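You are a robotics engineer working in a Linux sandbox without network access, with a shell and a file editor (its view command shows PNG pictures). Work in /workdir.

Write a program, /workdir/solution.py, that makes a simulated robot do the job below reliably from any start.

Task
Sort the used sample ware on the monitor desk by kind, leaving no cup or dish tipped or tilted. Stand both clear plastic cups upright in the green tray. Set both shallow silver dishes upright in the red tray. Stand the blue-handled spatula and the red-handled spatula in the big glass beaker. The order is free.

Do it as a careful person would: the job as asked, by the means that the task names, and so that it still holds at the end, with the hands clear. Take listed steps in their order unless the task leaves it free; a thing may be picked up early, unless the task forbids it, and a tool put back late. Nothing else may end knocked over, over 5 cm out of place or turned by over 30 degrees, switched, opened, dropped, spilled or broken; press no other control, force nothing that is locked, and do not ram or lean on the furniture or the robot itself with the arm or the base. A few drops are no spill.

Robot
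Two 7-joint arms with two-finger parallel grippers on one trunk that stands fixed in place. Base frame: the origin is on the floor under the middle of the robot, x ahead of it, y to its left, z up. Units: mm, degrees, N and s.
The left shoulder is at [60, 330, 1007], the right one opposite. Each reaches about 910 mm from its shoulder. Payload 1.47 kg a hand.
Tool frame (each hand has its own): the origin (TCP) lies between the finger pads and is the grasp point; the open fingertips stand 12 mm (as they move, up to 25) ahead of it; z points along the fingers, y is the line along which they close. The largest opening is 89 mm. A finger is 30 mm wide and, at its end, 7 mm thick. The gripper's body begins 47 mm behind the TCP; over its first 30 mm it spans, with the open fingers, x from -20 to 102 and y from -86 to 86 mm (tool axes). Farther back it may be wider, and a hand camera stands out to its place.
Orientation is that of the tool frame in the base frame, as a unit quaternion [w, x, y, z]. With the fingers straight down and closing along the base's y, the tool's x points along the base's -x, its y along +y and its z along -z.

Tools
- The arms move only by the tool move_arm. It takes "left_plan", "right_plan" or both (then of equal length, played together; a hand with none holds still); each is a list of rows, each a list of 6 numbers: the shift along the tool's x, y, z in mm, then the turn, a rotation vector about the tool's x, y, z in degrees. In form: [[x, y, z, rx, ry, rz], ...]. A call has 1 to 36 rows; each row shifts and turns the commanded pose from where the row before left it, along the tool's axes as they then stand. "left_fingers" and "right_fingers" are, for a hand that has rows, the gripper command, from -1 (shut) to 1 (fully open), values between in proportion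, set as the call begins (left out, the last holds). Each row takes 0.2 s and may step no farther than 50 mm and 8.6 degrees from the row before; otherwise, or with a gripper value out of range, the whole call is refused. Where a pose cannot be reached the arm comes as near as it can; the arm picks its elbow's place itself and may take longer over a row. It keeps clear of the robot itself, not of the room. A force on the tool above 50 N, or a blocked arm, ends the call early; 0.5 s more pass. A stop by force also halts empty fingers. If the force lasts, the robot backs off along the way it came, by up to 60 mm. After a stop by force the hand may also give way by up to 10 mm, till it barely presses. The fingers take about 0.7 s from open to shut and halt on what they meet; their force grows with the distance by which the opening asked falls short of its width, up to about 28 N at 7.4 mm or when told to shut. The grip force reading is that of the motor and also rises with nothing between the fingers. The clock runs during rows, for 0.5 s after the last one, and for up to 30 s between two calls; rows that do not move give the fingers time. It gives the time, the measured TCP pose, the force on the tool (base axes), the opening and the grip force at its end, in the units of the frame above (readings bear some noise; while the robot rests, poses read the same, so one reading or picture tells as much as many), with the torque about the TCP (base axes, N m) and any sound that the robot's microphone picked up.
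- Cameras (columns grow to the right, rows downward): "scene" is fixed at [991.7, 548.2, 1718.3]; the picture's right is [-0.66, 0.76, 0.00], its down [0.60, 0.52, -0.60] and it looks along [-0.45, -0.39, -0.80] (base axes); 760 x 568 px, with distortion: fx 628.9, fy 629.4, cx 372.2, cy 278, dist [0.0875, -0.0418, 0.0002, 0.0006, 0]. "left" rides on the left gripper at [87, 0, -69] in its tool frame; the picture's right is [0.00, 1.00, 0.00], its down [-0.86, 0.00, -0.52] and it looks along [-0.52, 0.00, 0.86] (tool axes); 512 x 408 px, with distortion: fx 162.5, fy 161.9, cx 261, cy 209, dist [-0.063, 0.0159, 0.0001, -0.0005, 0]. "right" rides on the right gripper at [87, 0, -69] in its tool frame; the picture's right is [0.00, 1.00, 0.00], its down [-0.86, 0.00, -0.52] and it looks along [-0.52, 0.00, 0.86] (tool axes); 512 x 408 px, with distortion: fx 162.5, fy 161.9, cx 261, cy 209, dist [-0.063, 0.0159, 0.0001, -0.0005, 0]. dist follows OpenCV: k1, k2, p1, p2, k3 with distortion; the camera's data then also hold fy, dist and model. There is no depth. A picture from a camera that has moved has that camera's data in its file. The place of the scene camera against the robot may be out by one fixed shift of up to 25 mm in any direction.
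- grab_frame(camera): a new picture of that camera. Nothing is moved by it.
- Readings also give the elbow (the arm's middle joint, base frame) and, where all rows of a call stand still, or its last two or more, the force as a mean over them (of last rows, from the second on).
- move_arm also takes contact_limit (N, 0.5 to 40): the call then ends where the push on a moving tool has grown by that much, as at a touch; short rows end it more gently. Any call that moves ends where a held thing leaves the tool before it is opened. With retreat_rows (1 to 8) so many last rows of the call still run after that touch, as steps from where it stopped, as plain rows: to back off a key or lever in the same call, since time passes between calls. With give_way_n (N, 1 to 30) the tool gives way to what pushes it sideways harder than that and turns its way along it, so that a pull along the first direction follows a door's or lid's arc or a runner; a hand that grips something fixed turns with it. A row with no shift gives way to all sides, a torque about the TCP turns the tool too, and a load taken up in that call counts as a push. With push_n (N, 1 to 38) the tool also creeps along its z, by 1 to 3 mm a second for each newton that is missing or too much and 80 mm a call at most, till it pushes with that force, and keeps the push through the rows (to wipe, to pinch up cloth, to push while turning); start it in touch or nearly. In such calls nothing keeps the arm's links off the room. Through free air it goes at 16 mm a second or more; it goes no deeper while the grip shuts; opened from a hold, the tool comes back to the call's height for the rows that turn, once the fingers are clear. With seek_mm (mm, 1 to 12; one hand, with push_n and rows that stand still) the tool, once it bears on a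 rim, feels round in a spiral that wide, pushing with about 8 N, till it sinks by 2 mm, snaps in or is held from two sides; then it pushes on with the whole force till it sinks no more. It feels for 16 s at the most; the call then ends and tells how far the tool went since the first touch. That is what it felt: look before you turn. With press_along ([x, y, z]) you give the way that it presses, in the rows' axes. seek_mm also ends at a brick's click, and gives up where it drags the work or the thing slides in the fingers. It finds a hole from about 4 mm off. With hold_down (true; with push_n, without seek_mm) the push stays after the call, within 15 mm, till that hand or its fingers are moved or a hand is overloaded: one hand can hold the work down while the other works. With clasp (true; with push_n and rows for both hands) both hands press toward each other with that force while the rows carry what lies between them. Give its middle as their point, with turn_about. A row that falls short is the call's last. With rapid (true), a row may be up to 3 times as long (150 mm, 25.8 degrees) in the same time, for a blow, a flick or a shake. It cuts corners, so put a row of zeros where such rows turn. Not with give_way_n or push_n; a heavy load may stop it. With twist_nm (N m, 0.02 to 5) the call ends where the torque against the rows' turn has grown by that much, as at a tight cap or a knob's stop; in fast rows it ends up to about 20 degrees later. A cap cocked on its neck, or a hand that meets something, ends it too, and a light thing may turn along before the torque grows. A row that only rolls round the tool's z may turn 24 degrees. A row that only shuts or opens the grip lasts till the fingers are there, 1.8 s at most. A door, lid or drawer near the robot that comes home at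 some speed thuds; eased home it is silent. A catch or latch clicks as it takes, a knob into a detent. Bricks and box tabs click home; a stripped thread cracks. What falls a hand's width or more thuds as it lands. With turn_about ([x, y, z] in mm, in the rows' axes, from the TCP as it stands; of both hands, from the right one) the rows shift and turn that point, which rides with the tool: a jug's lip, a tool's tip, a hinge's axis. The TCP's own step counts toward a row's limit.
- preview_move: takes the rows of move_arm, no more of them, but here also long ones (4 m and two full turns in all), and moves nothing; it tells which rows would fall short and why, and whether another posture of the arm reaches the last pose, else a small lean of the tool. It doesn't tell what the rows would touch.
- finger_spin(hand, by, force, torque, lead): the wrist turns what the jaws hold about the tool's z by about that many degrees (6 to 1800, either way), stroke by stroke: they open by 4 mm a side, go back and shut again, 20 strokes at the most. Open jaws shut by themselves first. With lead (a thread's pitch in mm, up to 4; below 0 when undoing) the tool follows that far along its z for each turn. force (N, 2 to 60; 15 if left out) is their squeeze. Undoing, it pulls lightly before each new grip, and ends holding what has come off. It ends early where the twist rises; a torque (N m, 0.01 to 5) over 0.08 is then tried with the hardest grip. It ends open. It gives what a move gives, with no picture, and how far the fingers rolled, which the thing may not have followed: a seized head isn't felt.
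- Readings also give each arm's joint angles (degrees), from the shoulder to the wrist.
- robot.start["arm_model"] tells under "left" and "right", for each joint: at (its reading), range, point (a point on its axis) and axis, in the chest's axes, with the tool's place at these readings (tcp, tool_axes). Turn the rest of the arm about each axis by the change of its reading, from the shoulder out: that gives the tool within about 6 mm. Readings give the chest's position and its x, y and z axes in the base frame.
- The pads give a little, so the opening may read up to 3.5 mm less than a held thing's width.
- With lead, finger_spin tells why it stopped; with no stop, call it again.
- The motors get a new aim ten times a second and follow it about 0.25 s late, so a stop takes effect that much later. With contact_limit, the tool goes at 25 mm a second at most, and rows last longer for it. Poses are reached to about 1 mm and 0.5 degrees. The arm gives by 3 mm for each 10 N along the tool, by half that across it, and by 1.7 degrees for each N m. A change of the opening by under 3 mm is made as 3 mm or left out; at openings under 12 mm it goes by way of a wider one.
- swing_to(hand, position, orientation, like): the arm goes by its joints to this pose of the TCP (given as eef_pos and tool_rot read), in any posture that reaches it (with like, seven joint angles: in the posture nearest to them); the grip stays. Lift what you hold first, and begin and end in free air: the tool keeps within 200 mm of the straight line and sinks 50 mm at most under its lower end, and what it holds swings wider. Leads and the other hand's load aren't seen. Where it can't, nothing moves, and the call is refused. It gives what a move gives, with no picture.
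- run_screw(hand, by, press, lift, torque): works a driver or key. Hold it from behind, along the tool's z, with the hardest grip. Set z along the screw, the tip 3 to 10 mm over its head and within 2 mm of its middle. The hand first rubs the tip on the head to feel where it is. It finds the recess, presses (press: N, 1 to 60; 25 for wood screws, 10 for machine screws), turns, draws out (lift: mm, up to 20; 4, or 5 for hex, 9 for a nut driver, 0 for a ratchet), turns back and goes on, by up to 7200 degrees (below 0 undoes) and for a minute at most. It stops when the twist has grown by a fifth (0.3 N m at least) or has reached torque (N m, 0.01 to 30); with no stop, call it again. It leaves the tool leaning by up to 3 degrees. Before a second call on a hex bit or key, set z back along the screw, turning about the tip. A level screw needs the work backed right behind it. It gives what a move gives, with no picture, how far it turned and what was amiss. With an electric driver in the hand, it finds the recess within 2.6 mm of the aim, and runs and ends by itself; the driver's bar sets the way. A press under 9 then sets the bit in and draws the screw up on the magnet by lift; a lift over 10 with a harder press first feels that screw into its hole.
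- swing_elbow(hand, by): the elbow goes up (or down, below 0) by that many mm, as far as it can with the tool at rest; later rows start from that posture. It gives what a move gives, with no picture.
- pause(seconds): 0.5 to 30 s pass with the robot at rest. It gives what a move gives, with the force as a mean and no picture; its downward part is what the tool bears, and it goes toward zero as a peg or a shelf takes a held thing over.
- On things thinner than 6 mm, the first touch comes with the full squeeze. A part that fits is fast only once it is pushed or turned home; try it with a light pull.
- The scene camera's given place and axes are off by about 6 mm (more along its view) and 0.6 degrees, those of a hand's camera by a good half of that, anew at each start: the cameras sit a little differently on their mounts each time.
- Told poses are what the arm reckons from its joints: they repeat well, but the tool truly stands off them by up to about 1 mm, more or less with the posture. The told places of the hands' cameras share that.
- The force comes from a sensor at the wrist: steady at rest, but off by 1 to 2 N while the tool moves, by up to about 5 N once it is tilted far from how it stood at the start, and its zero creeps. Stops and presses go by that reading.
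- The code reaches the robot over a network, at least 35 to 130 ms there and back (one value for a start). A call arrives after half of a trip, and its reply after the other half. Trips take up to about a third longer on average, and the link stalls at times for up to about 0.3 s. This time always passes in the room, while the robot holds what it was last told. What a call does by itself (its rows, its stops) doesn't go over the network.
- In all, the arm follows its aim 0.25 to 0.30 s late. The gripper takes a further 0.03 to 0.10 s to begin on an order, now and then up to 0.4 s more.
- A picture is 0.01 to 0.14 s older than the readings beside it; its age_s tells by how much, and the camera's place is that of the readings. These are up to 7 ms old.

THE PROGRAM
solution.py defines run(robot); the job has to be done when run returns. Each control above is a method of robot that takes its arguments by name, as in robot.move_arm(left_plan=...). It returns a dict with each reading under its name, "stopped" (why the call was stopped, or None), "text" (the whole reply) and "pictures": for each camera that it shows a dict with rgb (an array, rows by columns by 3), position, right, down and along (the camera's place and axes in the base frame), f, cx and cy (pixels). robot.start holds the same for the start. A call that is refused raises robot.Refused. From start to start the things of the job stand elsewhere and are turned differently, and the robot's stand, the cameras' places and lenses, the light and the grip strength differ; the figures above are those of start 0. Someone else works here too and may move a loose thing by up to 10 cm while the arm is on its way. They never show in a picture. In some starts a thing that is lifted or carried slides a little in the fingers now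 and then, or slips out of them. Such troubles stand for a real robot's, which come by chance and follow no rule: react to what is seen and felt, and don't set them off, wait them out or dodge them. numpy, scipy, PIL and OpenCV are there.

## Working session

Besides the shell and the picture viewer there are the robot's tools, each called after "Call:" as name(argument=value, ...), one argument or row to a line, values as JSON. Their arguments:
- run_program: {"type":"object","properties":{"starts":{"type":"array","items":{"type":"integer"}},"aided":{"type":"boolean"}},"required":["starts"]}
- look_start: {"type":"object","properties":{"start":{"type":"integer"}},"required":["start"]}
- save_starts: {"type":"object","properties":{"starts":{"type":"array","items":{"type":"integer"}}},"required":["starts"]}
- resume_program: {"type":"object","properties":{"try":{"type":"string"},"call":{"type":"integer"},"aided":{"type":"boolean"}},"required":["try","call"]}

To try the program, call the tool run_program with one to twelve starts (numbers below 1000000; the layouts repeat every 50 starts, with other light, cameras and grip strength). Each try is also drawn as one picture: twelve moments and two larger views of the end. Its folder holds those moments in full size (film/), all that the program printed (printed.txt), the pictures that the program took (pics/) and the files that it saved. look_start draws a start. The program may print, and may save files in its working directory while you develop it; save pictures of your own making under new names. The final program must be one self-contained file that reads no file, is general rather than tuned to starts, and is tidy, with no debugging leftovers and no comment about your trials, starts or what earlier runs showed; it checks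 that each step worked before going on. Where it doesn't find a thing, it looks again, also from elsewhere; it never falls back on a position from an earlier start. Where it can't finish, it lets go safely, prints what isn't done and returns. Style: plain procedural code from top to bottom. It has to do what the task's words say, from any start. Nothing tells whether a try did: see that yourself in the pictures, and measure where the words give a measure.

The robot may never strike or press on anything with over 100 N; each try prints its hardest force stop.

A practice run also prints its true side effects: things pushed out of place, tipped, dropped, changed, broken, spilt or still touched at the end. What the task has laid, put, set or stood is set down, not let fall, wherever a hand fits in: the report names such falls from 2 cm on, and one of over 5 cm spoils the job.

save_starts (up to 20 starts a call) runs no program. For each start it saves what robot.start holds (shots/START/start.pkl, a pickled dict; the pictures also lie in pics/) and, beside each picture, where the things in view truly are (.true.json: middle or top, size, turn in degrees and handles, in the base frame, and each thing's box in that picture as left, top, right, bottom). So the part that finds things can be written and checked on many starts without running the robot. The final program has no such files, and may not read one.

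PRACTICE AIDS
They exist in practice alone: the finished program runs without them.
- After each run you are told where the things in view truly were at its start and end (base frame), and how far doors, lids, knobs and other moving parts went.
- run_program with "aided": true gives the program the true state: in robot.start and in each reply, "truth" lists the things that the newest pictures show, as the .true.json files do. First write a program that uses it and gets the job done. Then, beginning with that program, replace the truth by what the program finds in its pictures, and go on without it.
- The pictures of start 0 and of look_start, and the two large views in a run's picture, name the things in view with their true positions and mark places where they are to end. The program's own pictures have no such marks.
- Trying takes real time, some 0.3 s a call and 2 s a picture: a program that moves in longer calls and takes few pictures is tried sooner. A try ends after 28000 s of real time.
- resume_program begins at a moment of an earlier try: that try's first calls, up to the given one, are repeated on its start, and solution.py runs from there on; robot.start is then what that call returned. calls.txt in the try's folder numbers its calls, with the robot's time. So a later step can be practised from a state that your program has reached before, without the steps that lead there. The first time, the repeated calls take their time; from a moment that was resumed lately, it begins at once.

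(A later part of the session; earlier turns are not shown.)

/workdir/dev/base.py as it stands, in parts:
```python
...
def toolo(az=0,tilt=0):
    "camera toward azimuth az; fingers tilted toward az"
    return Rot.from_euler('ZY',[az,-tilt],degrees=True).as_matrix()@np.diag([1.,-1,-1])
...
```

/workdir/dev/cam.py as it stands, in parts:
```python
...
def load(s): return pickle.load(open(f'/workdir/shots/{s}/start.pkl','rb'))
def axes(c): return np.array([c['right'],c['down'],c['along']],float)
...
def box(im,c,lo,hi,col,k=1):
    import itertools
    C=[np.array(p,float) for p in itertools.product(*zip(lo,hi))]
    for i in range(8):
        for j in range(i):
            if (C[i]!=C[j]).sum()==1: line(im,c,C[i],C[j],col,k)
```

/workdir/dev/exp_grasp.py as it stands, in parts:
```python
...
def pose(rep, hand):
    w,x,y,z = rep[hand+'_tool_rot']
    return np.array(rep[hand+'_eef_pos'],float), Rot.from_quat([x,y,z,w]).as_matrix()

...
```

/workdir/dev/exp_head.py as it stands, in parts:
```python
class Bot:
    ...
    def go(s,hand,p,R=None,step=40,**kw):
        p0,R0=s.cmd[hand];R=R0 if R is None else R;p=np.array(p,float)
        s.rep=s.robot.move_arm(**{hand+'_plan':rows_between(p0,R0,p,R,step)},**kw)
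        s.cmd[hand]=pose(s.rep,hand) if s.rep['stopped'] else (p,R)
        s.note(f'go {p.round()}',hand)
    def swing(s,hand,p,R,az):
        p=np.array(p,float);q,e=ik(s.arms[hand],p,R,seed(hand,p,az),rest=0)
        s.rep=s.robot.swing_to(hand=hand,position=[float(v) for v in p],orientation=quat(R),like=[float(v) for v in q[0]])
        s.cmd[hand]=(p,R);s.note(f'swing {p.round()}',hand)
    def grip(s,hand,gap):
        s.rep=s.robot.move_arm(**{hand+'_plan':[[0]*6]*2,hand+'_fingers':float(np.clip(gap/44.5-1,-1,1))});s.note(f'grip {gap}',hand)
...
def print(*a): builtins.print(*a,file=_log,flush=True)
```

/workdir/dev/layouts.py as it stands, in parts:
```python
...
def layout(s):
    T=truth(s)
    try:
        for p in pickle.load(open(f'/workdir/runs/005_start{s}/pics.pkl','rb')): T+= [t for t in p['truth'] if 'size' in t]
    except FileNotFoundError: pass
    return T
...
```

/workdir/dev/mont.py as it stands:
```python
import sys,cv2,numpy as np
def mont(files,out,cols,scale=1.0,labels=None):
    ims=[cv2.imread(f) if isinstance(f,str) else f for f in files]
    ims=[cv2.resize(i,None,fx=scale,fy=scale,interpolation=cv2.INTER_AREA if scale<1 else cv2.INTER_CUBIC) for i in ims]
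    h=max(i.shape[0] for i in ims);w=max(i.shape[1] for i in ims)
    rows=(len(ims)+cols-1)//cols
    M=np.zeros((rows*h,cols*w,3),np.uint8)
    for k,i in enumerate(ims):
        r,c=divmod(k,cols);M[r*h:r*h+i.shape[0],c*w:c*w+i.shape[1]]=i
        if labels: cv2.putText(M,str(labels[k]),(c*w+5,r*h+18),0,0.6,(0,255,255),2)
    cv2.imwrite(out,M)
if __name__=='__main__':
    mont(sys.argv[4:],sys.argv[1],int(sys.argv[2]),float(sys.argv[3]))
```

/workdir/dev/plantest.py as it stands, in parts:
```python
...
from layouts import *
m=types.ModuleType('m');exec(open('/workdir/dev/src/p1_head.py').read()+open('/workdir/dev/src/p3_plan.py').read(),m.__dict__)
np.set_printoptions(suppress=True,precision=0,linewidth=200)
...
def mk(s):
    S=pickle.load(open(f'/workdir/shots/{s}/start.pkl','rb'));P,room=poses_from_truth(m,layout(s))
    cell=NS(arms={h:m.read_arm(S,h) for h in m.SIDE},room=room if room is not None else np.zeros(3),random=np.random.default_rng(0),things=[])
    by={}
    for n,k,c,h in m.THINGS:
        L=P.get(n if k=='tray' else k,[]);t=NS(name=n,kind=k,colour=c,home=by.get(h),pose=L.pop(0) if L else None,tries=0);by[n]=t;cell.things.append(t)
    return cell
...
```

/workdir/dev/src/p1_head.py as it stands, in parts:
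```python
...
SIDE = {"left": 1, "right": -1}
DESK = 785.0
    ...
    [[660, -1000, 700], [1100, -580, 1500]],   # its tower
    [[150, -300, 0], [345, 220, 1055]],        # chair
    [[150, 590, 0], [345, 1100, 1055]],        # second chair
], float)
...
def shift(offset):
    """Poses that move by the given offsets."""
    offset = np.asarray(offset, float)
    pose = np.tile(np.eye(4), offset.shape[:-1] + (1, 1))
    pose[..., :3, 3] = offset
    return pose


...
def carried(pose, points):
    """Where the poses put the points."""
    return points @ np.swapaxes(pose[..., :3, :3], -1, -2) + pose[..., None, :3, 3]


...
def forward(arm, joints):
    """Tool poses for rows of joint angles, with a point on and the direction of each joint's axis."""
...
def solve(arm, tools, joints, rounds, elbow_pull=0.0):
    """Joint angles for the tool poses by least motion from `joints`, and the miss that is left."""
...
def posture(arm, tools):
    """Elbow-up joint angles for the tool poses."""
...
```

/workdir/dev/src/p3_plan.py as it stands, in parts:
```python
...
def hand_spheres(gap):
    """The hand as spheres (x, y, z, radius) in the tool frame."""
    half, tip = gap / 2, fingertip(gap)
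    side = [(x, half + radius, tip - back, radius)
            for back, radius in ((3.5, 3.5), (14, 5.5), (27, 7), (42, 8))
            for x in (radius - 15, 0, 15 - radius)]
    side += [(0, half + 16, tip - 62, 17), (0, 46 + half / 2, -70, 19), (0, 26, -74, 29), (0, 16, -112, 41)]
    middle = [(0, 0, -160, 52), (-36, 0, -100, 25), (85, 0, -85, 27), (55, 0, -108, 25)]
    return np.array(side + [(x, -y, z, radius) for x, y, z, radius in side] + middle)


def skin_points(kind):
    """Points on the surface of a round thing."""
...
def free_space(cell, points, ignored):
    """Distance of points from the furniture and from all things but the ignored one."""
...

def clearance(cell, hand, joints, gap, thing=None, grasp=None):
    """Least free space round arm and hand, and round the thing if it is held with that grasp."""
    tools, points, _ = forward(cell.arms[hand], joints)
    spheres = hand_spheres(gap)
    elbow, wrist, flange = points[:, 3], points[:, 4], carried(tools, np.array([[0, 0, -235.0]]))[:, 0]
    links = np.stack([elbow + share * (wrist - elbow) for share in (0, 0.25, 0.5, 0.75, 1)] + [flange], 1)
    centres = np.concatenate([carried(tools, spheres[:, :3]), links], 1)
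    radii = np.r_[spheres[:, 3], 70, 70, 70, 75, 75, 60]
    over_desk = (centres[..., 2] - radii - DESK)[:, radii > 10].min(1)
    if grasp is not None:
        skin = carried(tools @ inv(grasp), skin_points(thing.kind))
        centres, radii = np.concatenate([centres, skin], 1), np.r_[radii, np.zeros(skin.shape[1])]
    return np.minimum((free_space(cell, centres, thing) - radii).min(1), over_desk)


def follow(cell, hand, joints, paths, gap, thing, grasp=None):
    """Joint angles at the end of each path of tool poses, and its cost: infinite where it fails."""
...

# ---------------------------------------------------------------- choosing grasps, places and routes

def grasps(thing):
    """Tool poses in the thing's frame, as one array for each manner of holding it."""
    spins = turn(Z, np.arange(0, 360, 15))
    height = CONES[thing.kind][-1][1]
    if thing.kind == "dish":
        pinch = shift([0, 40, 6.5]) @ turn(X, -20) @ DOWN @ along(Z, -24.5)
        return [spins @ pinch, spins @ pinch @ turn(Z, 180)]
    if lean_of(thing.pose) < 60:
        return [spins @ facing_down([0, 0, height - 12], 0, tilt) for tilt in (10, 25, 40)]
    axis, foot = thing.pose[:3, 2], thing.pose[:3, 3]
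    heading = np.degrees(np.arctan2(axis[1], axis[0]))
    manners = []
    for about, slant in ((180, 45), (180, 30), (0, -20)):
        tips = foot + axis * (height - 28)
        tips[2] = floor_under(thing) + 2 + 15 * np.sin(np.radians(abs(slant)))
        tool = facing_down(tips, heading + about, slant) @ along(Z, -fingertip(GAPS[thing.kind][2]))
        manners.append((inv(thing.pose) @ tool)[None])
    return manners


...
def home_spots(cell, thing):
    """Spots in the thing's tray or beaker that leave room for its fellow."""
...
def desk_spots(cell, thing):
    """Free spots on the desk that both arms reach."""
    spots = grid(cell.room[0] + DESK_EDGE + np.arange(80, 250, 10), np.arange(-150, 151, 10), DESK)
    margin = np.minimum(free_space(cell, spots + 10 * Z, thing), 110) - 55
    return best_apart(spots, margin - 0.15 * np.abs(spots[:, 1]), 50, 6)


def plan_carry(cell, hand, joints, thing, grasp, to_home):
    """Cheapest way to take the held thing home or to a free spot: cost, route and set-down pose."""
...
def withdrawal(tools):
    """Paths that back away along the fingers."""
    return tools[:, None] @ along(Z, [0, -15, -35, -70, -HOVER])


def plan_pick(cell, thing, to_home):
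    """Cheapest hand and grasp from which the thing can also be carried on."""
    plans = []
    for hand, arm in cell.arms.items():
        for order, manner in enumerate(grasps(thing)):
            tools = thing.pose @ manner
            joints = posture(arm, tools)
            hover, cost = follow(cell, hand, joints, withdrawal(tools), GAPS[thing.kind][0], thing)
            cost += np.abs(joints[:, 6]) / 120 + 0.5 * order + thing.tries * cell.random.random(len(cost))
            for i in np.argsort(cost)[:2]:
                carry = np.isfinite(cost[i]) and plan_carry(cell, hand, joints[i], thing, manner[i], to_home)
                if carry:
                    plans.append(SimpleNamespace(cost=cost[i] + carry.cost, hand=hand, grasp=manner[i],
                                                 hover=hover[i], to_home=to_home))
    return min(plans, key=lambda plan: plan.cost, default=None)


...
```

View /workdir/dev/m0.png

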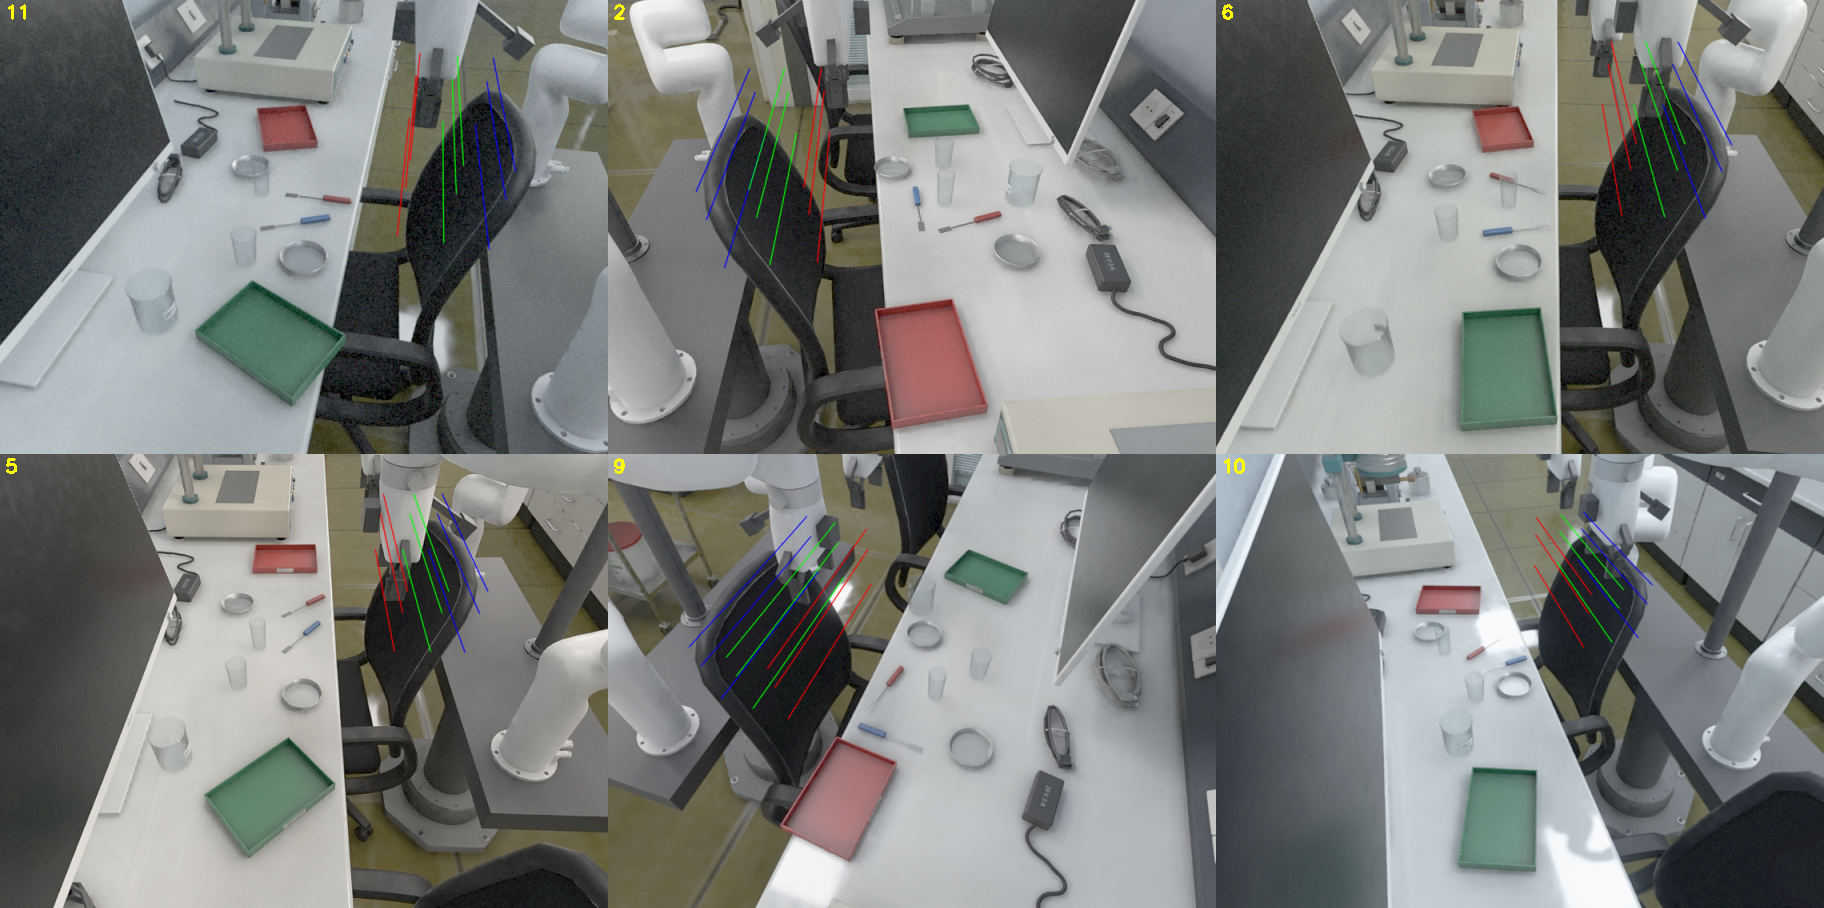

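```bash
cd /workdir; cat dev/base.py dev/exp_head.py > solution.py; cat >> solution.py <<'E'
def run(robot):
    b=Bot(robot)
    b.swing('right',[400,-450,1100],toolo(),0);b.swing('left',[400,450,1100],toolo(),0)
    for h,ys in (('left',(230,170,100,-40)),('right',(-120,-190,-250,-310))):
        b.grip(h,0)
        for y in ys:
            for x in (310,280,250,220):
                try:
                    b.swing(h,[x,y,1100],toolo(0,0),0)
                    b.go(h,[x,y,940],step=5,contact_limit=3)
                    print('RES',x,y,b.rep[h+'_eef_pos'],b.rep['stopped'] is not None,b.rep[h+'_contact_force'],b.rep[h+'_torque'])
                    b.go(h,[x,y,1100])
                except robot.Refused as e: print('RES refused',x,y,str(e)[:80])
        b.swing(h,[400,450*(1 if h=='left' else -1),1100],toolo(),0)
E
```

```text
(no output)
```

Call:
run_program(
  starts=[0],
  aided=true,
)

```text
start 0: the program ran to its end; ended at 313 s after 102 calls; force stops 0; side effects: none; picture: runs/008_start0/film.png
truly, at the start (base frame, mm): tall sample cup middle [673.0, 30.0, 828.0], turned 77.0 degrees; passed tray top [626.0, 530.0, 788.0], turned 72.0 degrees; sample cup middle [638.0, 222.0, 821.0], turned -39.0 degrees; weighing dish middle [520.0, 150.0, 793.0], turned -90.0 degrees; rejected tray top [547.0, -336.0, 788.0], turned -74.0 degrees; weighing dish middle [710.0, -130.0, 793.0], turned -90.0 degrees; lab spatula middle [539.0, -32.0, 791.0], turned -97.0 degrees; mixing beaker middle [517.0, 305.0, 831.0], turned -37.0 degrees; lab spatula middle [604.0, -15.0, 791.0], turned 103.0 degrees
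truly, at the end (base frame, mm): tall sample cup middle [673.0, 30.0, 828.0], turned 77.0 degrees; passed tray top [626.0, 530.0, 788.0], turned 72.0 degrees; sample cup middle [638.0, 222.0, 821.0], turned -39.0 degrees; weighing dish middle [520.0, 150.0, 793.0], turned -90.0 degrees; rejected tray top [547.0, -336.0, 788.0], turned -74.0 degrees; weighing dish middle [710.0, -130.0, 793.0], turned -90.0 degrees; lab spatula middle [539.0, -32.0, 791.0], turned -97.0 degrees; mixing beaker middle [517.0, 305.0, 831.0], turned -37.0 degrees; lab spatula middle [604.0, -15.0, 791.0], turned 103.0 degrees; rejected tray middle [547.0, -336.0, 796.0], turned -74.0 degrees; die plug knob middle [713.0, -644.0, 1052.0], slid to 0.0 (shut 0.0, open 35.0); melt flow tester start button middle [569.0, -692.0, 847.0], slid to -0.0 (shut 0.0, open 4.0); passed tray middle [626.0, 530.0, 796.0], turned 72.0 degrees; melt flow tester heat button middle [569.0, -726.0, 847.0], slid to -0.0 (shut 0.0, open 4.0); melt flow tester purge button middle [569.0, -760.0, 847.0], slid to -0.0 (shut 0.0, open 4.0)
truly, parts that move: die plug knob slides from 0 (shut) to 35 (open) mm: 0 at the start, 0 to 0 on the way, 0 at the end; melt flow tester start button slides from 0 (shut) to 4 (open) mm: -0 at the start, -0 to -0 on the way, -0 at the end; melt flow tester heat button slides from 0 (shut) to 4 (open) mm: -0 at the start, -0 to -0 on the way, -0 at the end; melt flow tester purge button slides from 0 (shut) to 4 (open) mm: -0 at the start, -0 to -0 on the way, -0 at the end
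```

```bash
cd /workdir; grep RES runs/008_start0/log.txt
```

```text
RES 310 230 [310.1, 229.8, 939.9] False [0.2, -0.1, -0.1] [0.03, 0.04, 0.0]
RES 280 230 [280.0, 229.9, 940.1] False [0.1, 0.0, 0.2] [0.02, 0.02, 0.01]
RES 250 230 [250.3, 230.0, 940.1] False [0.2, 0.1, -0.2] [0.0, 0.04, -0.01]
RES 220 230 [219.9, 230.0, 940.1] False [0.1, -0.1, -0.1] [0.03, 0.0, 0.0]
RES 310 170 [310.1, 170.4, 940.0] False [0.1, -0.1, -0.2] [0.02, 0.02, 0.01]
RES 280 170 [280.3, 169.9, 940.0] False [0.1, 0.0, 0.0] [0.01, 0.01, 0.0]
RES 250 170 [250.1, 170.1, 939.5] False [0.2, -0.3, -0.1] [0.06, 0.03, 0.0]
RES 220 170 [220.1, 170.1, 940.2] False [-0.1, -0.1, -0.2] [0.01, -0.02, 0.0]
RES 310 100 [310.1, 100.1, 940.1] False [0.2, -0.5, -0.1] [0.08, 0.04, 0.01]
RES 280 100 [280.1, 99.8, 940.3] False [0.1, -0.2, -0.1] [0.04, 0.02, 0.0]
RES 250 100 [249.9, 100.1, 940.0] False [0.4, -0.3, -0.1] [0.04, 0.07, 0.0]
RES 220 100 [220.7, 100.0, 989.2] True [2.2, -0.1, -0.9] [0.03, -0.06, -0.01]
RES 310 -40 [309.9, -39.3, 940.2] False [0.3, -0.3, -0.3] [0.04, 0.05, 0.0]
RES 280 -40 [280.3, -40.1, 939.9] False [0.2, -0.1, -0.3] [0.02, 0.03, 0.0]
RES 250 -40 [250.3, -40.3, 940.4] False [0.1, 0.2, 0.0] [-0.03, 0.03, 0.0]
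RES 220 -40 [220.0, -40.0, 939.6] False [-0.1, 0.0, -0.7] [0.0, 0.0, 0.0]
RES 310 -120 [310.1, -120.3, 939.9] False [0.2, 0.0, -0.2] [-0.01, 0.02, 0.0]
RES 280 -120 [280.2, -119.5, 940.2] False [0.3, -0.4, -0.5] [0.06, 0.02, 0.0]
RES 250 -120 [250.0, -119.6, 940.0] False [0.2, -0.4, -0.1] [0.06, 0.01, -0.01]
RES 220 -120 [220.4, -119.9, 978.1] True [3.2, 0.5, -1.4] [0.09, -0.02, -0.01]
RES 310 -190 [309.9, -190.1, 939.8] False [0.3, -0.9, -0.2] [0.14, 0.02, 0.0]
RES 280 -190 [279.8, -189.6, 940.2] False [0.7, -0.1, -0.3] [0.02, 0.07, 0.0]
RES 250 -190 [250.4, -189.9, 948.6] True [2.5, 0.3, -1.3] [0.12, -0.13, -0.01]
RES 220 -190 [220.3, -189.8, 1023.9] True [0.2, -0.3, 0.1] [0.07, 0.0, -0.01]
RES 310 -250 [310.4, -250.2, 940.1] False [0.6, -0.1, -0.3] [0.02, 0.06, 0.0]
RES 280 -250 [279.8, -250.3, 939.9] False [0.4, -0.7, -0.7] [0.09, 0.05, -0.02]
RES 250 -250 [249.7, -249.9, 981.4] True [0.5, -0.1, 0.0] [0.02, 0.05, 0.0]
RES 220 -250 [220.0, -250.1, 992.3] True [-0.1, -1.1, -0.3] [0.05, 0.01, -0.01]
RES 310 -310 [309.9, -309.9, 940.0] False [0.6, -0.2, -0.2] [0.03, 0.07, -0.01]
RES 280 -310 [280.5, -309.9, 939.8] False [0.4, -0.8, 0.0] [0.12, 0.03, -0.02]
RES 250 -310 [250.3, -310.0, 939.9] False [0.5, -0.6, -0.1] [0.1, 0.05, -0.01]
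RES 220 -310 [220.2, -310.0, 939.5] False [0.6, -0.3, 0.0] [0.05, 0.07, -0.01]
```

```bash
cd /workdir; export OMP_NUM_THREADS=1; cat > /tmp/c3.py <<'E'
import sys; sys.path.insert(0,'dev')
from cam import *
from layouts import layout
from mont import mont
ims=[]
for s in (2,9,3,10,5,0):
    room=[np.array(t['centre'][:2])-[935,385] for t in layout(s) if t['name']=='computer monitor']
    room=np.r_[room[0],0];c=load(s)['pictures']['scene']
    im=(255*(c['rgb'][:,:,::-1]/255.)**0.5).astype(np.uint8).copy()
    box(im,c,room+[150,590,785],room+[345,1100,1055],(0,0,255))
    box(im,c,room+[150,-270,785],room+[258,190,1045],(0,255,0))
    ims.append(im)
mont(ims,'dev/m0.png',3,0.7)
E
python /tmp/c3.py
```

```text
(no output)
```

View /workdir/dev/m0.png

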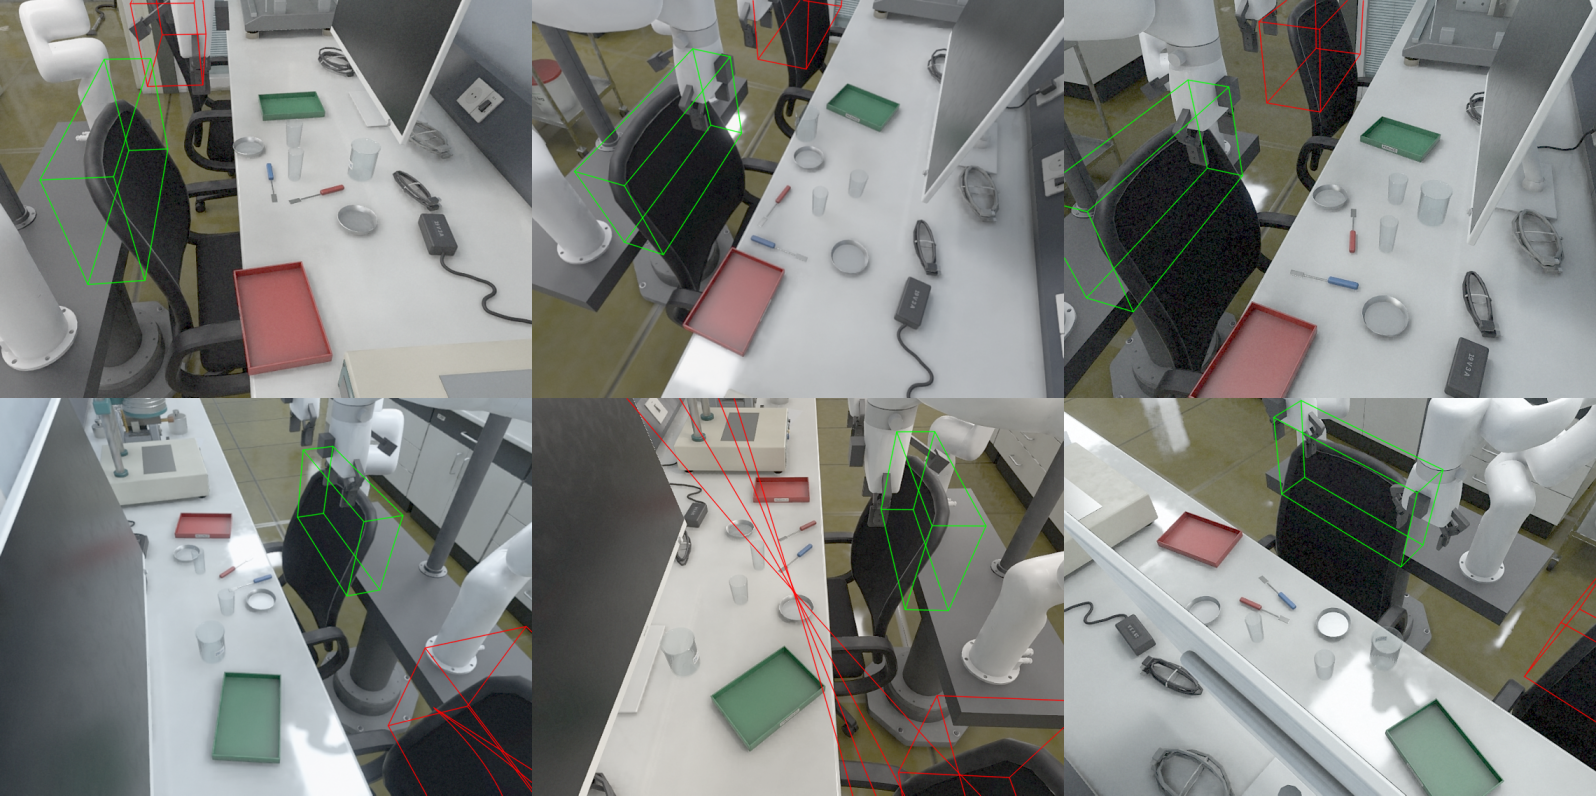

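```bash
cd /workdir; export OMP_NUM_THREADS=1 OPENBLAS_NUM_THREADS=1; python - <<'E'
import re
p='dev/src/p1_head.py';s=open(p).read()
s=s.replace("""    [[150, -300, 0], [345, 220, 1055]],        # chair
""","""    [[150, -270, 0], [258, 190, 1045]],        # top of the chair's back
    [[150, -290, 0], [310, 210, 900]],         # its lower part
""");open(p,'w').write(s)
p='dev/src/p3_plan.py';s=open(p).read()
s=s.replace("""    tools, points, _ = forward(cell.arms[hand], joints)
    spheres = hand_spheres(gap)
    elbow, wrist, flange = points[:, 3], points[:, 4], carried(tools, np.array([[0, 0, -235.0]]))[:, 0]
    links = np.stack([elbow + share * (wrist - elbow) for share in (0, 0.25, 0.5, 0.75, 1)] + [flange], 1)
    centres = np.concatenate([carried(tools, spheres[:, :3]), links], 1)
    radii = np.r_[spheres[:, 3], 70, 70, 70, 75, 75, 60]
""","""    tools, points, axes = forward(cell.arms[hand], joints)
    spheres = hand_spheres(gap)
    forearm = points[:, 4:5] + axes[:, 4:5] * np.array([[0], [70], [140], [210], [280]])
    wrist = points[:, 5:6] + axes[:, 5:6] * np.array([[-65], [65]])
    centres = np.concatenate([carried(tools, spheres[:, :3]), forearm, wrist, points[:, 3:4]], 1)
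    radii = np.r_[spheres[:, 3], np.full(8, 62)]
""")
s=s.replace("middle = [(0, 0, -160, 52),","middle = [(0, 0, -160, 52), (0, 0, -220, 56), (0, 0, -275, 56),")
s=s.replace("((180, 45), (180, 30), (0, -20))","((180, 45), (180, 30), (0, -20), (180, 12), (0, 0))")
s=s.replace("margin - 0.15 * np.abs(spots[:, 1]), 50, 6)","margin - 0.15 * np.abs(spots[:, 1] - 50 * np.sign(thing.home.pose[1, 3])), 50, 6)")
open(p,'w').write(s)
E
python - <<'E'
import sys; sys.path.insert(0,'/workdir/dev')
from plantest import *
c=mk(0)
for h,a in c.arms.items():
    t,p,ax=m.forward(a,a.at[None]);print(h,((p[0,3]-p[0,4])@ax[0,4]))
E
(python dev/plantest.py 0 1 2 3 4 5 > /tmp/a.txt 2>&1 &) ; python dev/plantest.py 6 7 8 9 10 11; sleep 10; cat /tmp/a.txt
```

```text
left 342.46962770796483
right -342.55928373728744
6 l c4 t10 h65 9s | l c7 t10 h65 7s | r c17 t20 h38 3s | r c22 t20 h38 3s | l c14 t20 h38 5s | blue spatula NONE(True) | r RELAY c10 t12 h38 4s | l c23 t30 h38 6s
7 l c5 t10 h65 7s | l c6 t10 h65 6s | r c16 t20 h38 4s | second dish NONE(True) | l RELAY c4 t20 h38 9s | second dish NONE(True) | l c15 t0 h38 4s | l c23 t12 h38 3s
8 l c6 t10 h38 6s | l c7 t10 h38 6s | r c19 t20 h38 3s | second dish NONE(True) | l RELAY c4 t20 h38 5s | second dish NONE(True) | l c13 t30 h38 7s | l c26 t0 h38 2s
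9 l c4 t10 h65 8s | l c5 t10 h65 5s | r c18 t20 h38 3s | r c21 t20 h38 3s | l c16 t12 h38 3s | l c21 t30 h38 8s
10 l c6 t25 h38 6s | l c5 t10 h65 7s | r c16 t20 h38 5s | r c26 t20 h38 3s | l c15 t0 h38 4s | l c27 t0 h38 3s
11 l c5 t10 h65 8s | l c6 t10 h38 5s | r c20 t20 h38 3s | second dish NONE(True) | l RELAY c4 t20 h38 6s | second dish NONE(True) | l c13 t12 h38 5s | l c25 t12 h38 4s
0 l c5 t10 h38 7s | l c8 t25 h38 5s | r c15 t20 h38 3s | r c21 t20 h38 3s | l c13 t30 h38 9s | blue spatula NONE(True) | l RELAY c6 t0 h38 3s | l c22 t20 h75 5s
1 l c6 t10 h38 8s | l c7 t10 h38 6s | r c17 t20 h38 4s | r c21 t20 h38 3s | l c19 t12 h38 4s | l c30 t0 h38 3s
2 l c4 t10 h38 10s | l c5 t10 h65 6s | r c19 t20 h65 3s | r c21 t20 h38 3s | l c13 t20 h38 6s | blue spatula NONE(True) | blue spatula NONE(False) | blue spatula NONE(True)
3 l c4 t10 h65 6s | l c5 t10 h65 4s | r c16 t20 h38 4s | r c21 t20 h38 3s | l c16 t0 h38 2s | l c25 t12 h38 3s
4 l c5 t10 h65 8s | l c6 t10 h38 6s | r c16 t20 h38 5s | r c36 t20 h38 2s | l c20 t12 h38 4s | l c26 t0 h38 4s
5 l c4 t10 h65 8s | l c5 t10 h65 7s | r c16 t20 h38 4s | r c20 t20 h38 2s | l c17 t20 h38 4s | l c23 t12 h38 5s
```

```bash
cd /workdir; export OMP_NUM_THREADS=1 OPENBLAS_NUM_THREADS=1; python - <<'E'
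p='dev/src/p3_plan.py';s=open(p).read()
s=s.replace("axes[:, 4:5] * np.array([[0], [70], [140], [210], [280]])","axes[:, 4:5] * SIDE[hand] * np.array([[0], [70], [140], [210], [280]])")
open(p,'w').write(s)
E
cat > /tmp/d.py <<'E'
import sys; sys.path.insert(0,'dev')
from plantest import *
for s in (7,):
    cell=mk(s)
    for t in cell.things[3:5]: t.pose=None
    t=cell.things[5];p=m.plan_pick(cell,t,True);q=m.posture(cell.arms[p.hand],(t.pose@p.grasp)[None])[0]
    c=m.plan_carry(cell,p.hand,q,t,p.grasp,True);t.pose=c.end@np.linalg.inv(p.grasp)
    tr=t.home.pose;print(tr[:3,3],tr[:3,0]*100,(np.linalg.inv(tr)@t.pose)[:3,3])
    t=cell.things[6];sp=m.home_spots(cell,t);print(m.carried(np.linalg.inv(tr),sp))
    for man in m.grasps(t):
        tools=m.shift(sp[0])@man;arm=cell.arms['right'];q=m.posture(arm,tools);q,miss=m.solve(arm,tools,q,4)
        cl=m.clearance(cell,'right',q,14,t)
        for i in range(24):
            if cl[i]>-8: print(i*15,q[i],miss[i].round(),cl[i].round(1),m.follow(cell,'right',q[i:i+1],m.withdrawal(tools[i:i+1]),14,t)[1])
E
python /tmp/d.py
```

```text
[ 666. -310.  785.] [  7. 100.   0.] [ 46. -16.   3.]
[[-45.  15.   3.]
 [-48. -18.   3.]]
0 [  9.  35.   0.  95. -24.  56.  23.] 0.0 -5.6 [inf]
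15 [  8.  30.  -0. 104. -27.  47.  12.] 0.0 2.7 [8.]
30 [  7.  25.  -1. 113. -30.  38.  -0.] 0.0 6.0 [6.]
45 [  5.  21.  -1. 120. -31.  29. -15.] 0.0 -2.3 [inf]
60 [  2.  19.  -2. 125. -28.  21. -34.] 0.0 -5.7 [inf]
75 [  0.  17.  -2. 129. -17.  14. -61.] 0.0 -7.0 [inf]
90 [ -3.  17.   0. 131.   3.  12. -96.] 0.0 -4.9 [inf]
105 [  -6.   18.    2.  128.   22.   16. -129.] 0.0 -6.8 [inf]
120 [  -8.   19.    1.  124.   30.   23. -153.] 0.0 -5.5 [inf]
135 [ -10.   22.    1.  118.   31.   32. -170.] 0.0 -2.3 [inf]
150 [ -26.   27.   15.  111.   20.   38. -175.] 22.0 -5.6 [inf]
255 [ -5.  74.   1.  23.   3. 103. 101.] 2.0 -0.9 [inf]
270 [ -2.  71.  -0.  28.  -0. 101.  88.] 4.0 16.3 [inf]
285 [  1.  71.  -0.  28.  -5. 100.  76.] 0.0 14.9 [inf]
300 [ 4. 61. -0. 46. -9. 90. 65.] 0.0 2.2 [inf]
315 [  6.  54.  -0.  60. -13.  82.  54.] 0.0 -5.6 [inf]
330 [  7.  47.   0.  72. -16.  74.  44.] 0.0 -5.6 [inf]
345 [  8.  41.   0.  84. -20.  65.  34.] 0.0 -5.6 [inf]
0 [   9.   35.    0.   95.  -24.   56. -157.] 0.0 -5.6 [inf]
15 [ 34.  33. -29. 105.  -7.  43. 175.] 34.0 3.4 [inf]
30 [ 15.  25.  -9. 113. -25.  37. 175.] 14.0 5.9 [inf]
45 [  5.  21.  -1. 120. -31.  29. 165.] 0.0 -2.3 [inf]
60 [  2.  19.  -2. 125. -28.  21. 146.] 0.0 -5.7 [inf]
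75 [  0.  17.  -2. 129. -17.  14. 119.] 0.0 -7.0 [inf]
90 [ -3.  17.   0. 131.   3.  12.  84.] 0.0 -4.9 [inf]
105 [ -6.  18.   2. 128.  22.  16.  51.] 0.0 -6.8 [inf]
210 [-12.  49.  -0.  68.  15.  76. -47.] 0.0 -5.5 [inf]
225 [-10.  56.   0.  56.  11.  85. -57.] 0.0 2.2 [inf]
240 [ -7.  64.   0.  42.   7.  93. -68.] 0.0 12.1 [inf]
255 [ -5.  74.   1.  23.   3. 103. -79.] 1.0 14.7 [inf]
270 [ -2.  71.  -0.  27.  -0. 101. -92.] 4.0 17.2 [inf]
285 [   1.   71.   -0.   28.   -5.  100. -104.] 0.0 14.9 [inf]
300 [   3.   61.   -0.   46.   -9.   90. -115.] 0.0 2.2 [inf]
315 [   6.   54.   -0.   60.  -13.   82. -126.] 0.0 -5.6 [inf]
330 [   7.   47.    0.   72.  -16.   74. -136.] 0.0 -5.6 [inf]
345 [   8.   41.    0.   84.  -20.   65. -146.] 0.0 -5.6 [inf]
```

```bash
cd /workdir; export OMP_NUM_THREADS=1 OPENBLAS_NUM_THREADS=1; (python dev/plantest.py 2 6 0 > /tmp/a.txt 2>&1 &) ; python dev/plantest.py 7 8 11; sleep 10; cat /tmp/a.txt
```

```text
7 l c5 t10 h65 8s | l c6 t10 h65 6s | r c14 t20 h38 4s | r c17 t20 h38 3s | l c15 t0 h38 3s | l c23 t12 h38 3s
8 l c6 t10 h38 7s | l c7 t10 h38 7s | r c16 t20 h38 5s | r c18 t20 h38 4s | l c13 t30 h38 6s | l c26 t0 h38 4s
11 l c5 t10 h65 7s | l c6 t10 h38 5s | r c14 t20 h38 4s | r c17 t20 h38 4s | l c13 t12 h38 5s | l c25 t12 h38 5s
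2 l c4 t10 h38 8s | l c5 t10 h65 6s | r c14 t20 h38 4s | r c16 t20 h38 3s | l c13 t20 h38 6s | blue spatula NONE(True) | blue spatula NONE(False) | blue spatula NONE(True)
6 l c4 t10 h65 9s | l c7 t10 h65 8s | r c14 t20 h38 5s | r c15 t20 h38 3s | l c14 t20 h38 3s | blue spatula NONE(True) | r RELAY c6 t20 h38 3s | l c24 t20 h38 7s
```

```bash
cd /workdir; export OMP_NUM_THREADS=1 OPENBLAS_NUM_THREADS=1; cat > /tmp/d.py <<'E'
import sys; sys.path.insert(0,'dev')
from plantest import *
for s in (2,6,0):
    cell=mk(s)
    for t in cell.things[3:7]: t.pose=None
    print(s,'room',cell.room,'beaker',cell.things[2].pose[:3,3])
    for t in cell.things[8:]:
        print(t.name,t.pose[:3,3],(t.pose[:3,2]*100))
        for hand,arm in cell.arms.items():
            for man in m.grasps(t):
                tools=t.pose@man;q=m.posture(arm,tools);o=[]
                for T in m.withdrawal(tools)[0][[0,4]]:
                    q,miss=m.solve(arm,T[None],q,6);o.append(f'{q[0]} miss {miss[0]:.0f} clr {m.clearance(cell,hand,q,36,t)[0]:.0f}')
                print('  ',hand[0],tools[0,:3,3],*o)
E
python /tmp/d.py
```

```text
2 room [0. 0. 0.] beaker [767.  45. 785.]
blue spatula [565. -50. 791.] [96. 28.  0.]
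   l [699. -11. 815.] [  16.   82.   15.   16.    9.  114. -138.] miss 147 clr 12 [  14.   80.   17.   16.    7.  117. -137.] miss 220 clr 10
   l [694. -13. 816.] [  20.   78.   12.   18.    5.  104. -138.] miss 97 clr 14 [  18.   75.   14.   18.    4.  108. -138.] miss 158 clr 25
   l [690. -14. 816.] [22. 77. 11. 21.  2. 96. 42.] miss 63 clr -14 [ 21.  71.  12.  21.   1. 101.  43.] miss 108 clr 16
   l [687. -15. 814.] [  24.   66.    5.   39.    3.   83. -138.] miss 31 clr 11 [  23.   59.    6.   39.    2.   90. -138.] miss 66 clr 30
   l [682. -16. 812.] [29. 64. -0. 44.  0. 72. 45.] miss 0 clr -7 [29. 70. -0. 16.  0. 95. 45.] miss 8 clr -2
   r [699. -11. 815.] [  23.   81.    4.   15.    2.  124. -169.] miss 173 clr 12 [  23.   79.    4.   15.    2.  126. -169.] miss 259 clr 12
   r [694. -13. 816.] [  24.   78.    3.   17.    1.  112. -170.] miss 115 clr 10 [  24.   75.    3.   17.    1.  114. -170.] miss 186 clr 10
   r [690. -14. 816.] [ 25.  76.   3.  20.   1. 102.  10.] miss 72 clr 2 [ 25.  71.   3.  20.   0. 106.  10.] miss 127 clr 7
   r [687. -15. 814.] [  26.   85.    2.    4.    0.  102. -170.] miss 30 clr 6 [  26.   78.    2.    4.    0.  108. -170.] miss 69 clr 7
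   r [682. -16. 812.] [27. 57.  0. 55. -0. 67. 11.] miss 0 clr -7 [27. 56.  0. 40. -0. 84. 11.] miss 0 clr 29
6 room [0. 0. 0.] beaker [743. 380. 785.]
blue spatula [470. -90. 791.] [ 92. -39.   0.]
   l [ 598. -144.  815.] [  36.   81.    6.   15.    4.  123. -162.] miss 171 clr -23 [  35.   79.    7.   15.    3.  125. -161.] miss 256 clr -21
   l [ 594. -142.  816.] [  38.   78.    5.   17.    3.  111. -162.] miss 114 clr -27 [  37.   75.    6.   17.    2.  114. -162.] miss 184 clr -26
   l [ 590. -141.  816.] [ 39.  76.   4.  20.   1. 101.  18.] miss 72 clr -31 [ 38.  71.   5.  20.   1. 105.  18.] miss 127 clr -31
   l [ 587. -139.  814.] [  40.   83.    2.    6.    1.  101. -162.] miss 33 clr -35 [  40.   77.    3.    6.    1.  107. -162.] miss 73 clr -33
   l [ 582. -137.  812.] [42. 59.  0. 53.  0. 68. 19.] miss 0 clr 7 [42. 59.  0. 34.  0. 86. 19.] miss 0 clr 6
   r [ 598. -144.  815.] [   8.   78.    2.   23.   23.  118. -144.] miss 0 clr 36 [  -3.   63.   22.   41.    5.  112. -141.] miss 69 clr 53
   r [ 594. -142.  816.] [  12.   49.   -0.   69.   17.   87. -150.] miss 0 clr 47 [   8.   63.    3.   29.   14.  112. -144.] miss 9 clr 35
   r [ 590. -141.  816.] [15. 40. -0. 84. 13. 72. 32.] miss 0 clr 49 [13. 42. -1. 64. 12. 91. 34.] miss 0 clr 87
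   r [ 587. -139.  814.] [  17.   34.   -0.   94.    9.   61. -145.] miss 0 clr 50 [  16.   31.   -1.   81.    8.   78. -144.] miss 0 clr 124
   r [ 582. -137.  812.] [ 20.  27.  -0. 107.  -0.  46.  43.] miss 0 clr 48 [ 20.  19.  -0. 100.  -0.  61.  43.] miss 0 clr 135
0 room [0. 0. 0.] beaker [517. 305. 785.]
blue spatula [587.  58. 791.] [ 22. -97.   0.]
   l [619. -78. 815.] [ 48.  81. -15.  17.  -8. 116. 141.] miss 123 clr -50 [ 50.  79. -17.  17.  -6. 119. 140.] miss 199 clr -55
   l [617. -73. 816.] [ 45.  78. -13.  20.  -4. 105. 141.] miss 71 clr -40 [ 46.  73. -15.  20.  -2. 109. 141.] miss 132 clr -47
   l [616. -69. 816.] [ 40.  86. -10.   2.  -2. 106. -40.] miss 28 clr -28 [ 42.  79. -11.   2.  -1. 112. -40.] miss 73 clr -31
   l [616. -66. 814.] [ 38.  74.  -1.  23.  -7.  92. 141.] miss 0 clr -27 [ 42.  54.  -6.  44.  -2.  88. 141.] miss 32 clr 31
   l [615. -61. 812.] [ 35.  52.  -0.  66.   0.  63. -42.] miss 0 clr 42 [ 35.  47.  -0.  55.   0.  78. -42.] miss 0 clr 60
   r [619. -78. 815.] [  10.   41.    1.   91.   52.   63. -124.] miss 0 clr 40 [   4.   36.   -3.   86.   47.   75. -121.] miss 0 clr 83
   r [617. -73. 816.] [  15.   38.    0.   93.   38.   54. -111.] miss 0 clr 47 [  11.   30.   -2.   89.   34.   67. -109.] miss 0 clr 110
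   r [616. -69. 816.] [19. 36.  0. 93. 26. 51. 80.] miss 0 clr 49 [16. 28. -2. 88. 23. 65. 81.] miss 0 clr 118
   r [616. -66. 814.] [ 22.  36.   0.  93.  15.  50. -91.] miss 0 clr 48 [ 20.  28.  -1.  87.  14.  64. -90.] miss 0 clr 118
   r [615. -61. 812.] [ 26.  38.  -0.  90.  -0.  53. 103.] miss 0 clr 46 [ 26.  31.  -0.  82.  -0.  67. 103.] miss 0 clr 115
```

```bash
cd /workdir; export OMP_NUM_THREADS=1 OPENBLAS_NUM_THREADS=1; python - <<'E'
p='dev/src/p3_plan.py';s=open(p).read()
s=s.replace("((180, 45), (180, 30), (0, -20), (180, 12), (0, 0))","((180, 30), (180, 45), (0, -20), (180, 15), (0, 0), (180, 0), (0, 20), (180, -20))")
a=s.index('def clearance(');b=s.index('# ---------------------------------------------------------------- choosing')
s=s[:a]+'''def clearance(cell, hand, joints, gap, ignored):
    """Least free space round the arm and its hand."""
    tools, points, axes = forward(cell.arms[hand], joints)
    spheres = hand_spheres(gap)
    forearm = points[:, 4:5] + axes[:, 4:5] * SIDE[hand] * np.array([[0], [70], [140], [210], [280]])
    wrist = points[:, 5:6] + axes[:, 5:6] * np.array([[-65], [65]])
    centres = np.concatenate([carried(tools, spheres[:, :3]), forearm, wrist, points[:, 3:4]], 1)
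    radii = np.r_[spheres[:, 3], np.full(8, 62)]
    over_desk = (centres[..., 2] - radii - DESK)[:, radii > 10].min(1)
    return np.minimum((free_space(cell, centres, ignored) - radii).min(1), over_desk)


def penalty(margin, scale):
    """A cost that grows as a margin shrinks and is infinite where none is left."""
    return np.where(margin > 0, np.exp(-np.abs(margin) / scale), np.inf)


def follow(cell, hand, joints, paths, gap, thing, grasp=None):
    """Joint angles at the end of each path of tool poses, and its cost. With a grasp, the thing is held."""
    arm = cell.arms[hand]
    costs = []
    for tools in np.swapaxes(paths, 0, 1):
        joints, miss = solve(arm, tools, joints, 4)
        play = np.minimum(joints - arm.limits[0], arm.limits[1] - joints).min(1)
        play = np.minimum.reduce([play, joints[:, 3] - 30, 150 - joints[:, 5]])
        cost = np.where(miss < 2, 4 * penalty(play - 6, 12), np.inf)
        cost += 8 * penalty(clearance(cell, hand, joints, gap, thing) - 0.5, 10)
        if grasp is not None:
            skin = carried(tools @ inv(grasp), skin_points(thing.kind))
            cost += 4 * penalty(free_space(cell, skin, thing).min(1), 10)
        costs.append(cost)
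    return joints, np.max(costs, 0) + np.mean(costs, 0)


'''+s[b:]
s=s.replace("0.5 * order","0.3 * order")
open(p,'w').write(s)
E
(python dev/plantest.py 0 1 2 3 4 5 12 13 14 15 16 17 18 19 20 > /tmp/a.txt 2>&1 &) ; python dev/plantest.py 6 7 8 9 10 11 21 22 23 24 25 26 27 28 29; sleep 20; cat /tmp/a.txt
```

```text
6 l c4 t10 h38 10s | l c9 t10 h120 9s | r c11 t20 h38 4s | r c16 t20 h38 3s | l c13 t20 h38 7s | blue spatula NONE(True) | r RELAY c6 t20 h38 8s | l c18 t20 h38 13s
7 l c5 t10 h38 10s | l c6 t10 h38 7s | r c10 t20 h38 4s | r c14 t20 h38 3s | l c15 t0 h38 7s | l c20 t15 h38 6s
8 l c7 t10 h65 6s | l c8 t10 h38 6s | r c14 t20 h38 4s | r c19 t20 h38 3s | l c14 t30 h38 9s | l c21 t0 h38 9s
9 l c4 t10 h38 9s | l c5 t10 h38 7s | r c10 t20 h38 5s | r c18 t20 h38 4s | r c17 t0 h38 10s | l c16 t45 h38 10s
10 l c6 t25 h38 6s | l c9 t10 h120 7s | r c10 t20 h38 5s | r c16 t20 h38 3s | l c15 t0 h38 7s | l c25 t0 h38 6s
11 l c5 t10 h38 9s | l c8 t10 h65 6s | r c10 t20 h38 4s | r c15 t20 h38 3s | l c12 t15 h38 6s | l c19 t0 h38 4s
21 l c5 t10 h38 8s | l c8 t10 h38 7s | r c10 t20 h38 4s | r c15 t20 h38 3s | l c16 t0 h38 6s | l c24 t0 h38 8s
22 l c8 t10 h120 7s | l c5 t10 h38 6s | r c11 t20 h38 4s | r c16 t20 h38 2s | l c15 t0 h85 4s | r c19 t20 h38 5s
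23 l c5 t25 h38 6s | l c6 t10 h38 6s | r c10 t20 h38 3s | r c15 t20 h38 3s | l c16 t0 h38 6s | l c20 t0 h38 4s
24 l c6 t10 h38 7s | l c9 t10 h38 8s | r c13 t20 h38 3s | r c15 t20 h38 3s | l c10 t30 h38 8s | l c24 t0 h38 7s
25 l c6 t10 h38 10s | l c8 t10 h38 6s | r c17 t20 h38 3s | second dish NONE(True) | r RELAY c4 t20 h38 3s | second dish NONE(True) | l c9 t30 h38 8s | blue spatula NONE(True) | r RELAY c5 t0 h38 3s | l c20 t0 h38 7s
26 l c7 t10 h65 7s | l c6 t10 h38 5s | r c11 t20 h38 4s | r c15 t20 h38 3s | l c14 t15 h38 6s | l c32 t0 h38 6s
27 l c4 t10 h38 10s | l c7 t10 h38 8s | r c11 t20 h38 5s | r c16 t20 h38 3s | l c11 t20 h38 8s | l c25 t0 h38 4s
28 l c5 t10 h38 6s | l c6 t10 h38 4s | r c10 t20 h38 3s | r c15 t20 h38 2s | l c14 t0 h38 4s | l c20 t0 h38 3s
29 l c4 t10 h38 5s | l c6 t10 h38 5s | r c10 t20 h38 5s | r c18 t20 h38 3s | l c10 t30 h38 7s | l c16 t30 h38 7s
0 l c4 t10 h38 7s | l c8 t25 h38 6s | r c10 t20 h38 6s | r c15 t20 h38 5s | l c12 t30 h38 14s | blue spatula NONE(True) | r RELAY c3 t30 h38 11s | l c17 t20 h75 10s
1 l c7 t10 h65 8s | l c8 t25 h38 7s | r c9 t20 h38 4s | r c15 t20 h38 3s | r c15 t0 h38 5s | r c21 t20 h38 7s
2 l c4 t10 h38 7s | l c5 t10 h38 7s | r c11 t20 h38 5s | r c17 t20 h38 3s | l c13 t20 h38 11s | blue spatula NONE(True) | r RELAY c5 t20 h38 5s | l c33 t0 h38 5s
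3 l c4 t10 h38 8s | l c5 t10 h38 6s | r c9 t20 h38 5s | r c16 t20 h38 4s | l c17 t0 h38 7s | l c18 t15 h46 8s
4 l c5 t10 h38 8s | l c7 t10 h38 7s | r c10 t20 h38 5s | r c15 t20 h38 4s | l c14 t0 h38 5s | l c21 t0 h38 5s
5 l c4 t10 h38 7s | l c5 t10 h38 5s | r c10 t20 h38 3s | r c15 t20 h38 3s | l c16 t20 h38 7s | l c21 t15 h38 8s
12 l c4 t10 h38 8s | l c7 t10 h38 5s | r c17 t20 h38 3s | second dish NONE(True) | r RELAY c4 t20 h38 4s | second dish NONE(True) | r c21 t20 h38 5s | l c15 t30 h38 7s
13 l c5 t10 h38 5s | l c6 t10 h38 5s | r c10 t20 h38 4s | r c15 t20 h38 3s | l c14 t15 h38 5s | l c17 t20 h38 7s
14 l c4 t25 h38 6s | l c6 t10 h38 6s | r c12 t20 h38 3s | r c25 t20 h38 2s | r c17 t20 h38 7s | l c20 t0 h38 4s
15 l c4 t40 h38 6s | l c5 t10 h38 5s | r c10 t20 h38 4s | r c16 t20 h38 3s | r c13 t15 h38 6s | r c27 t45 h38 6s
16 l c8 t25 h120 7s | l c7 t10 h65 7s | r c10 t20 h38 5s | r c16 t20 h38 3s | l c11 t20 h109 10s | l c16 t45 h38 10s
17 l c5 t10 h38 7s | l c5 t10 h38 5s | r c10 t20 h38 4s | r c17 t20 h38 3s | l c14 t20 h67 6s | l c20 t0 h38 6s
18 l c4 t10 h38 12s | l c8 t10 h38 8s | r c14 t20 h38 4s | r c17 t20 h38 2s | l c9 t30 h38 9s | blue spatula NONE(True) | r RELAY c4 t15 h38 7s | l c15 t30 h38 7s
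19 l c5 t25 h38 6s | l c9 t10 h120 5s | r c11 t20 h38 3s | r c16 t20 h38 2s | l c10 t30 h38 9s | blue spatula NONE(True) | r RELAY c3 t30 h38 7s | l c18 t15 h38 6s
```

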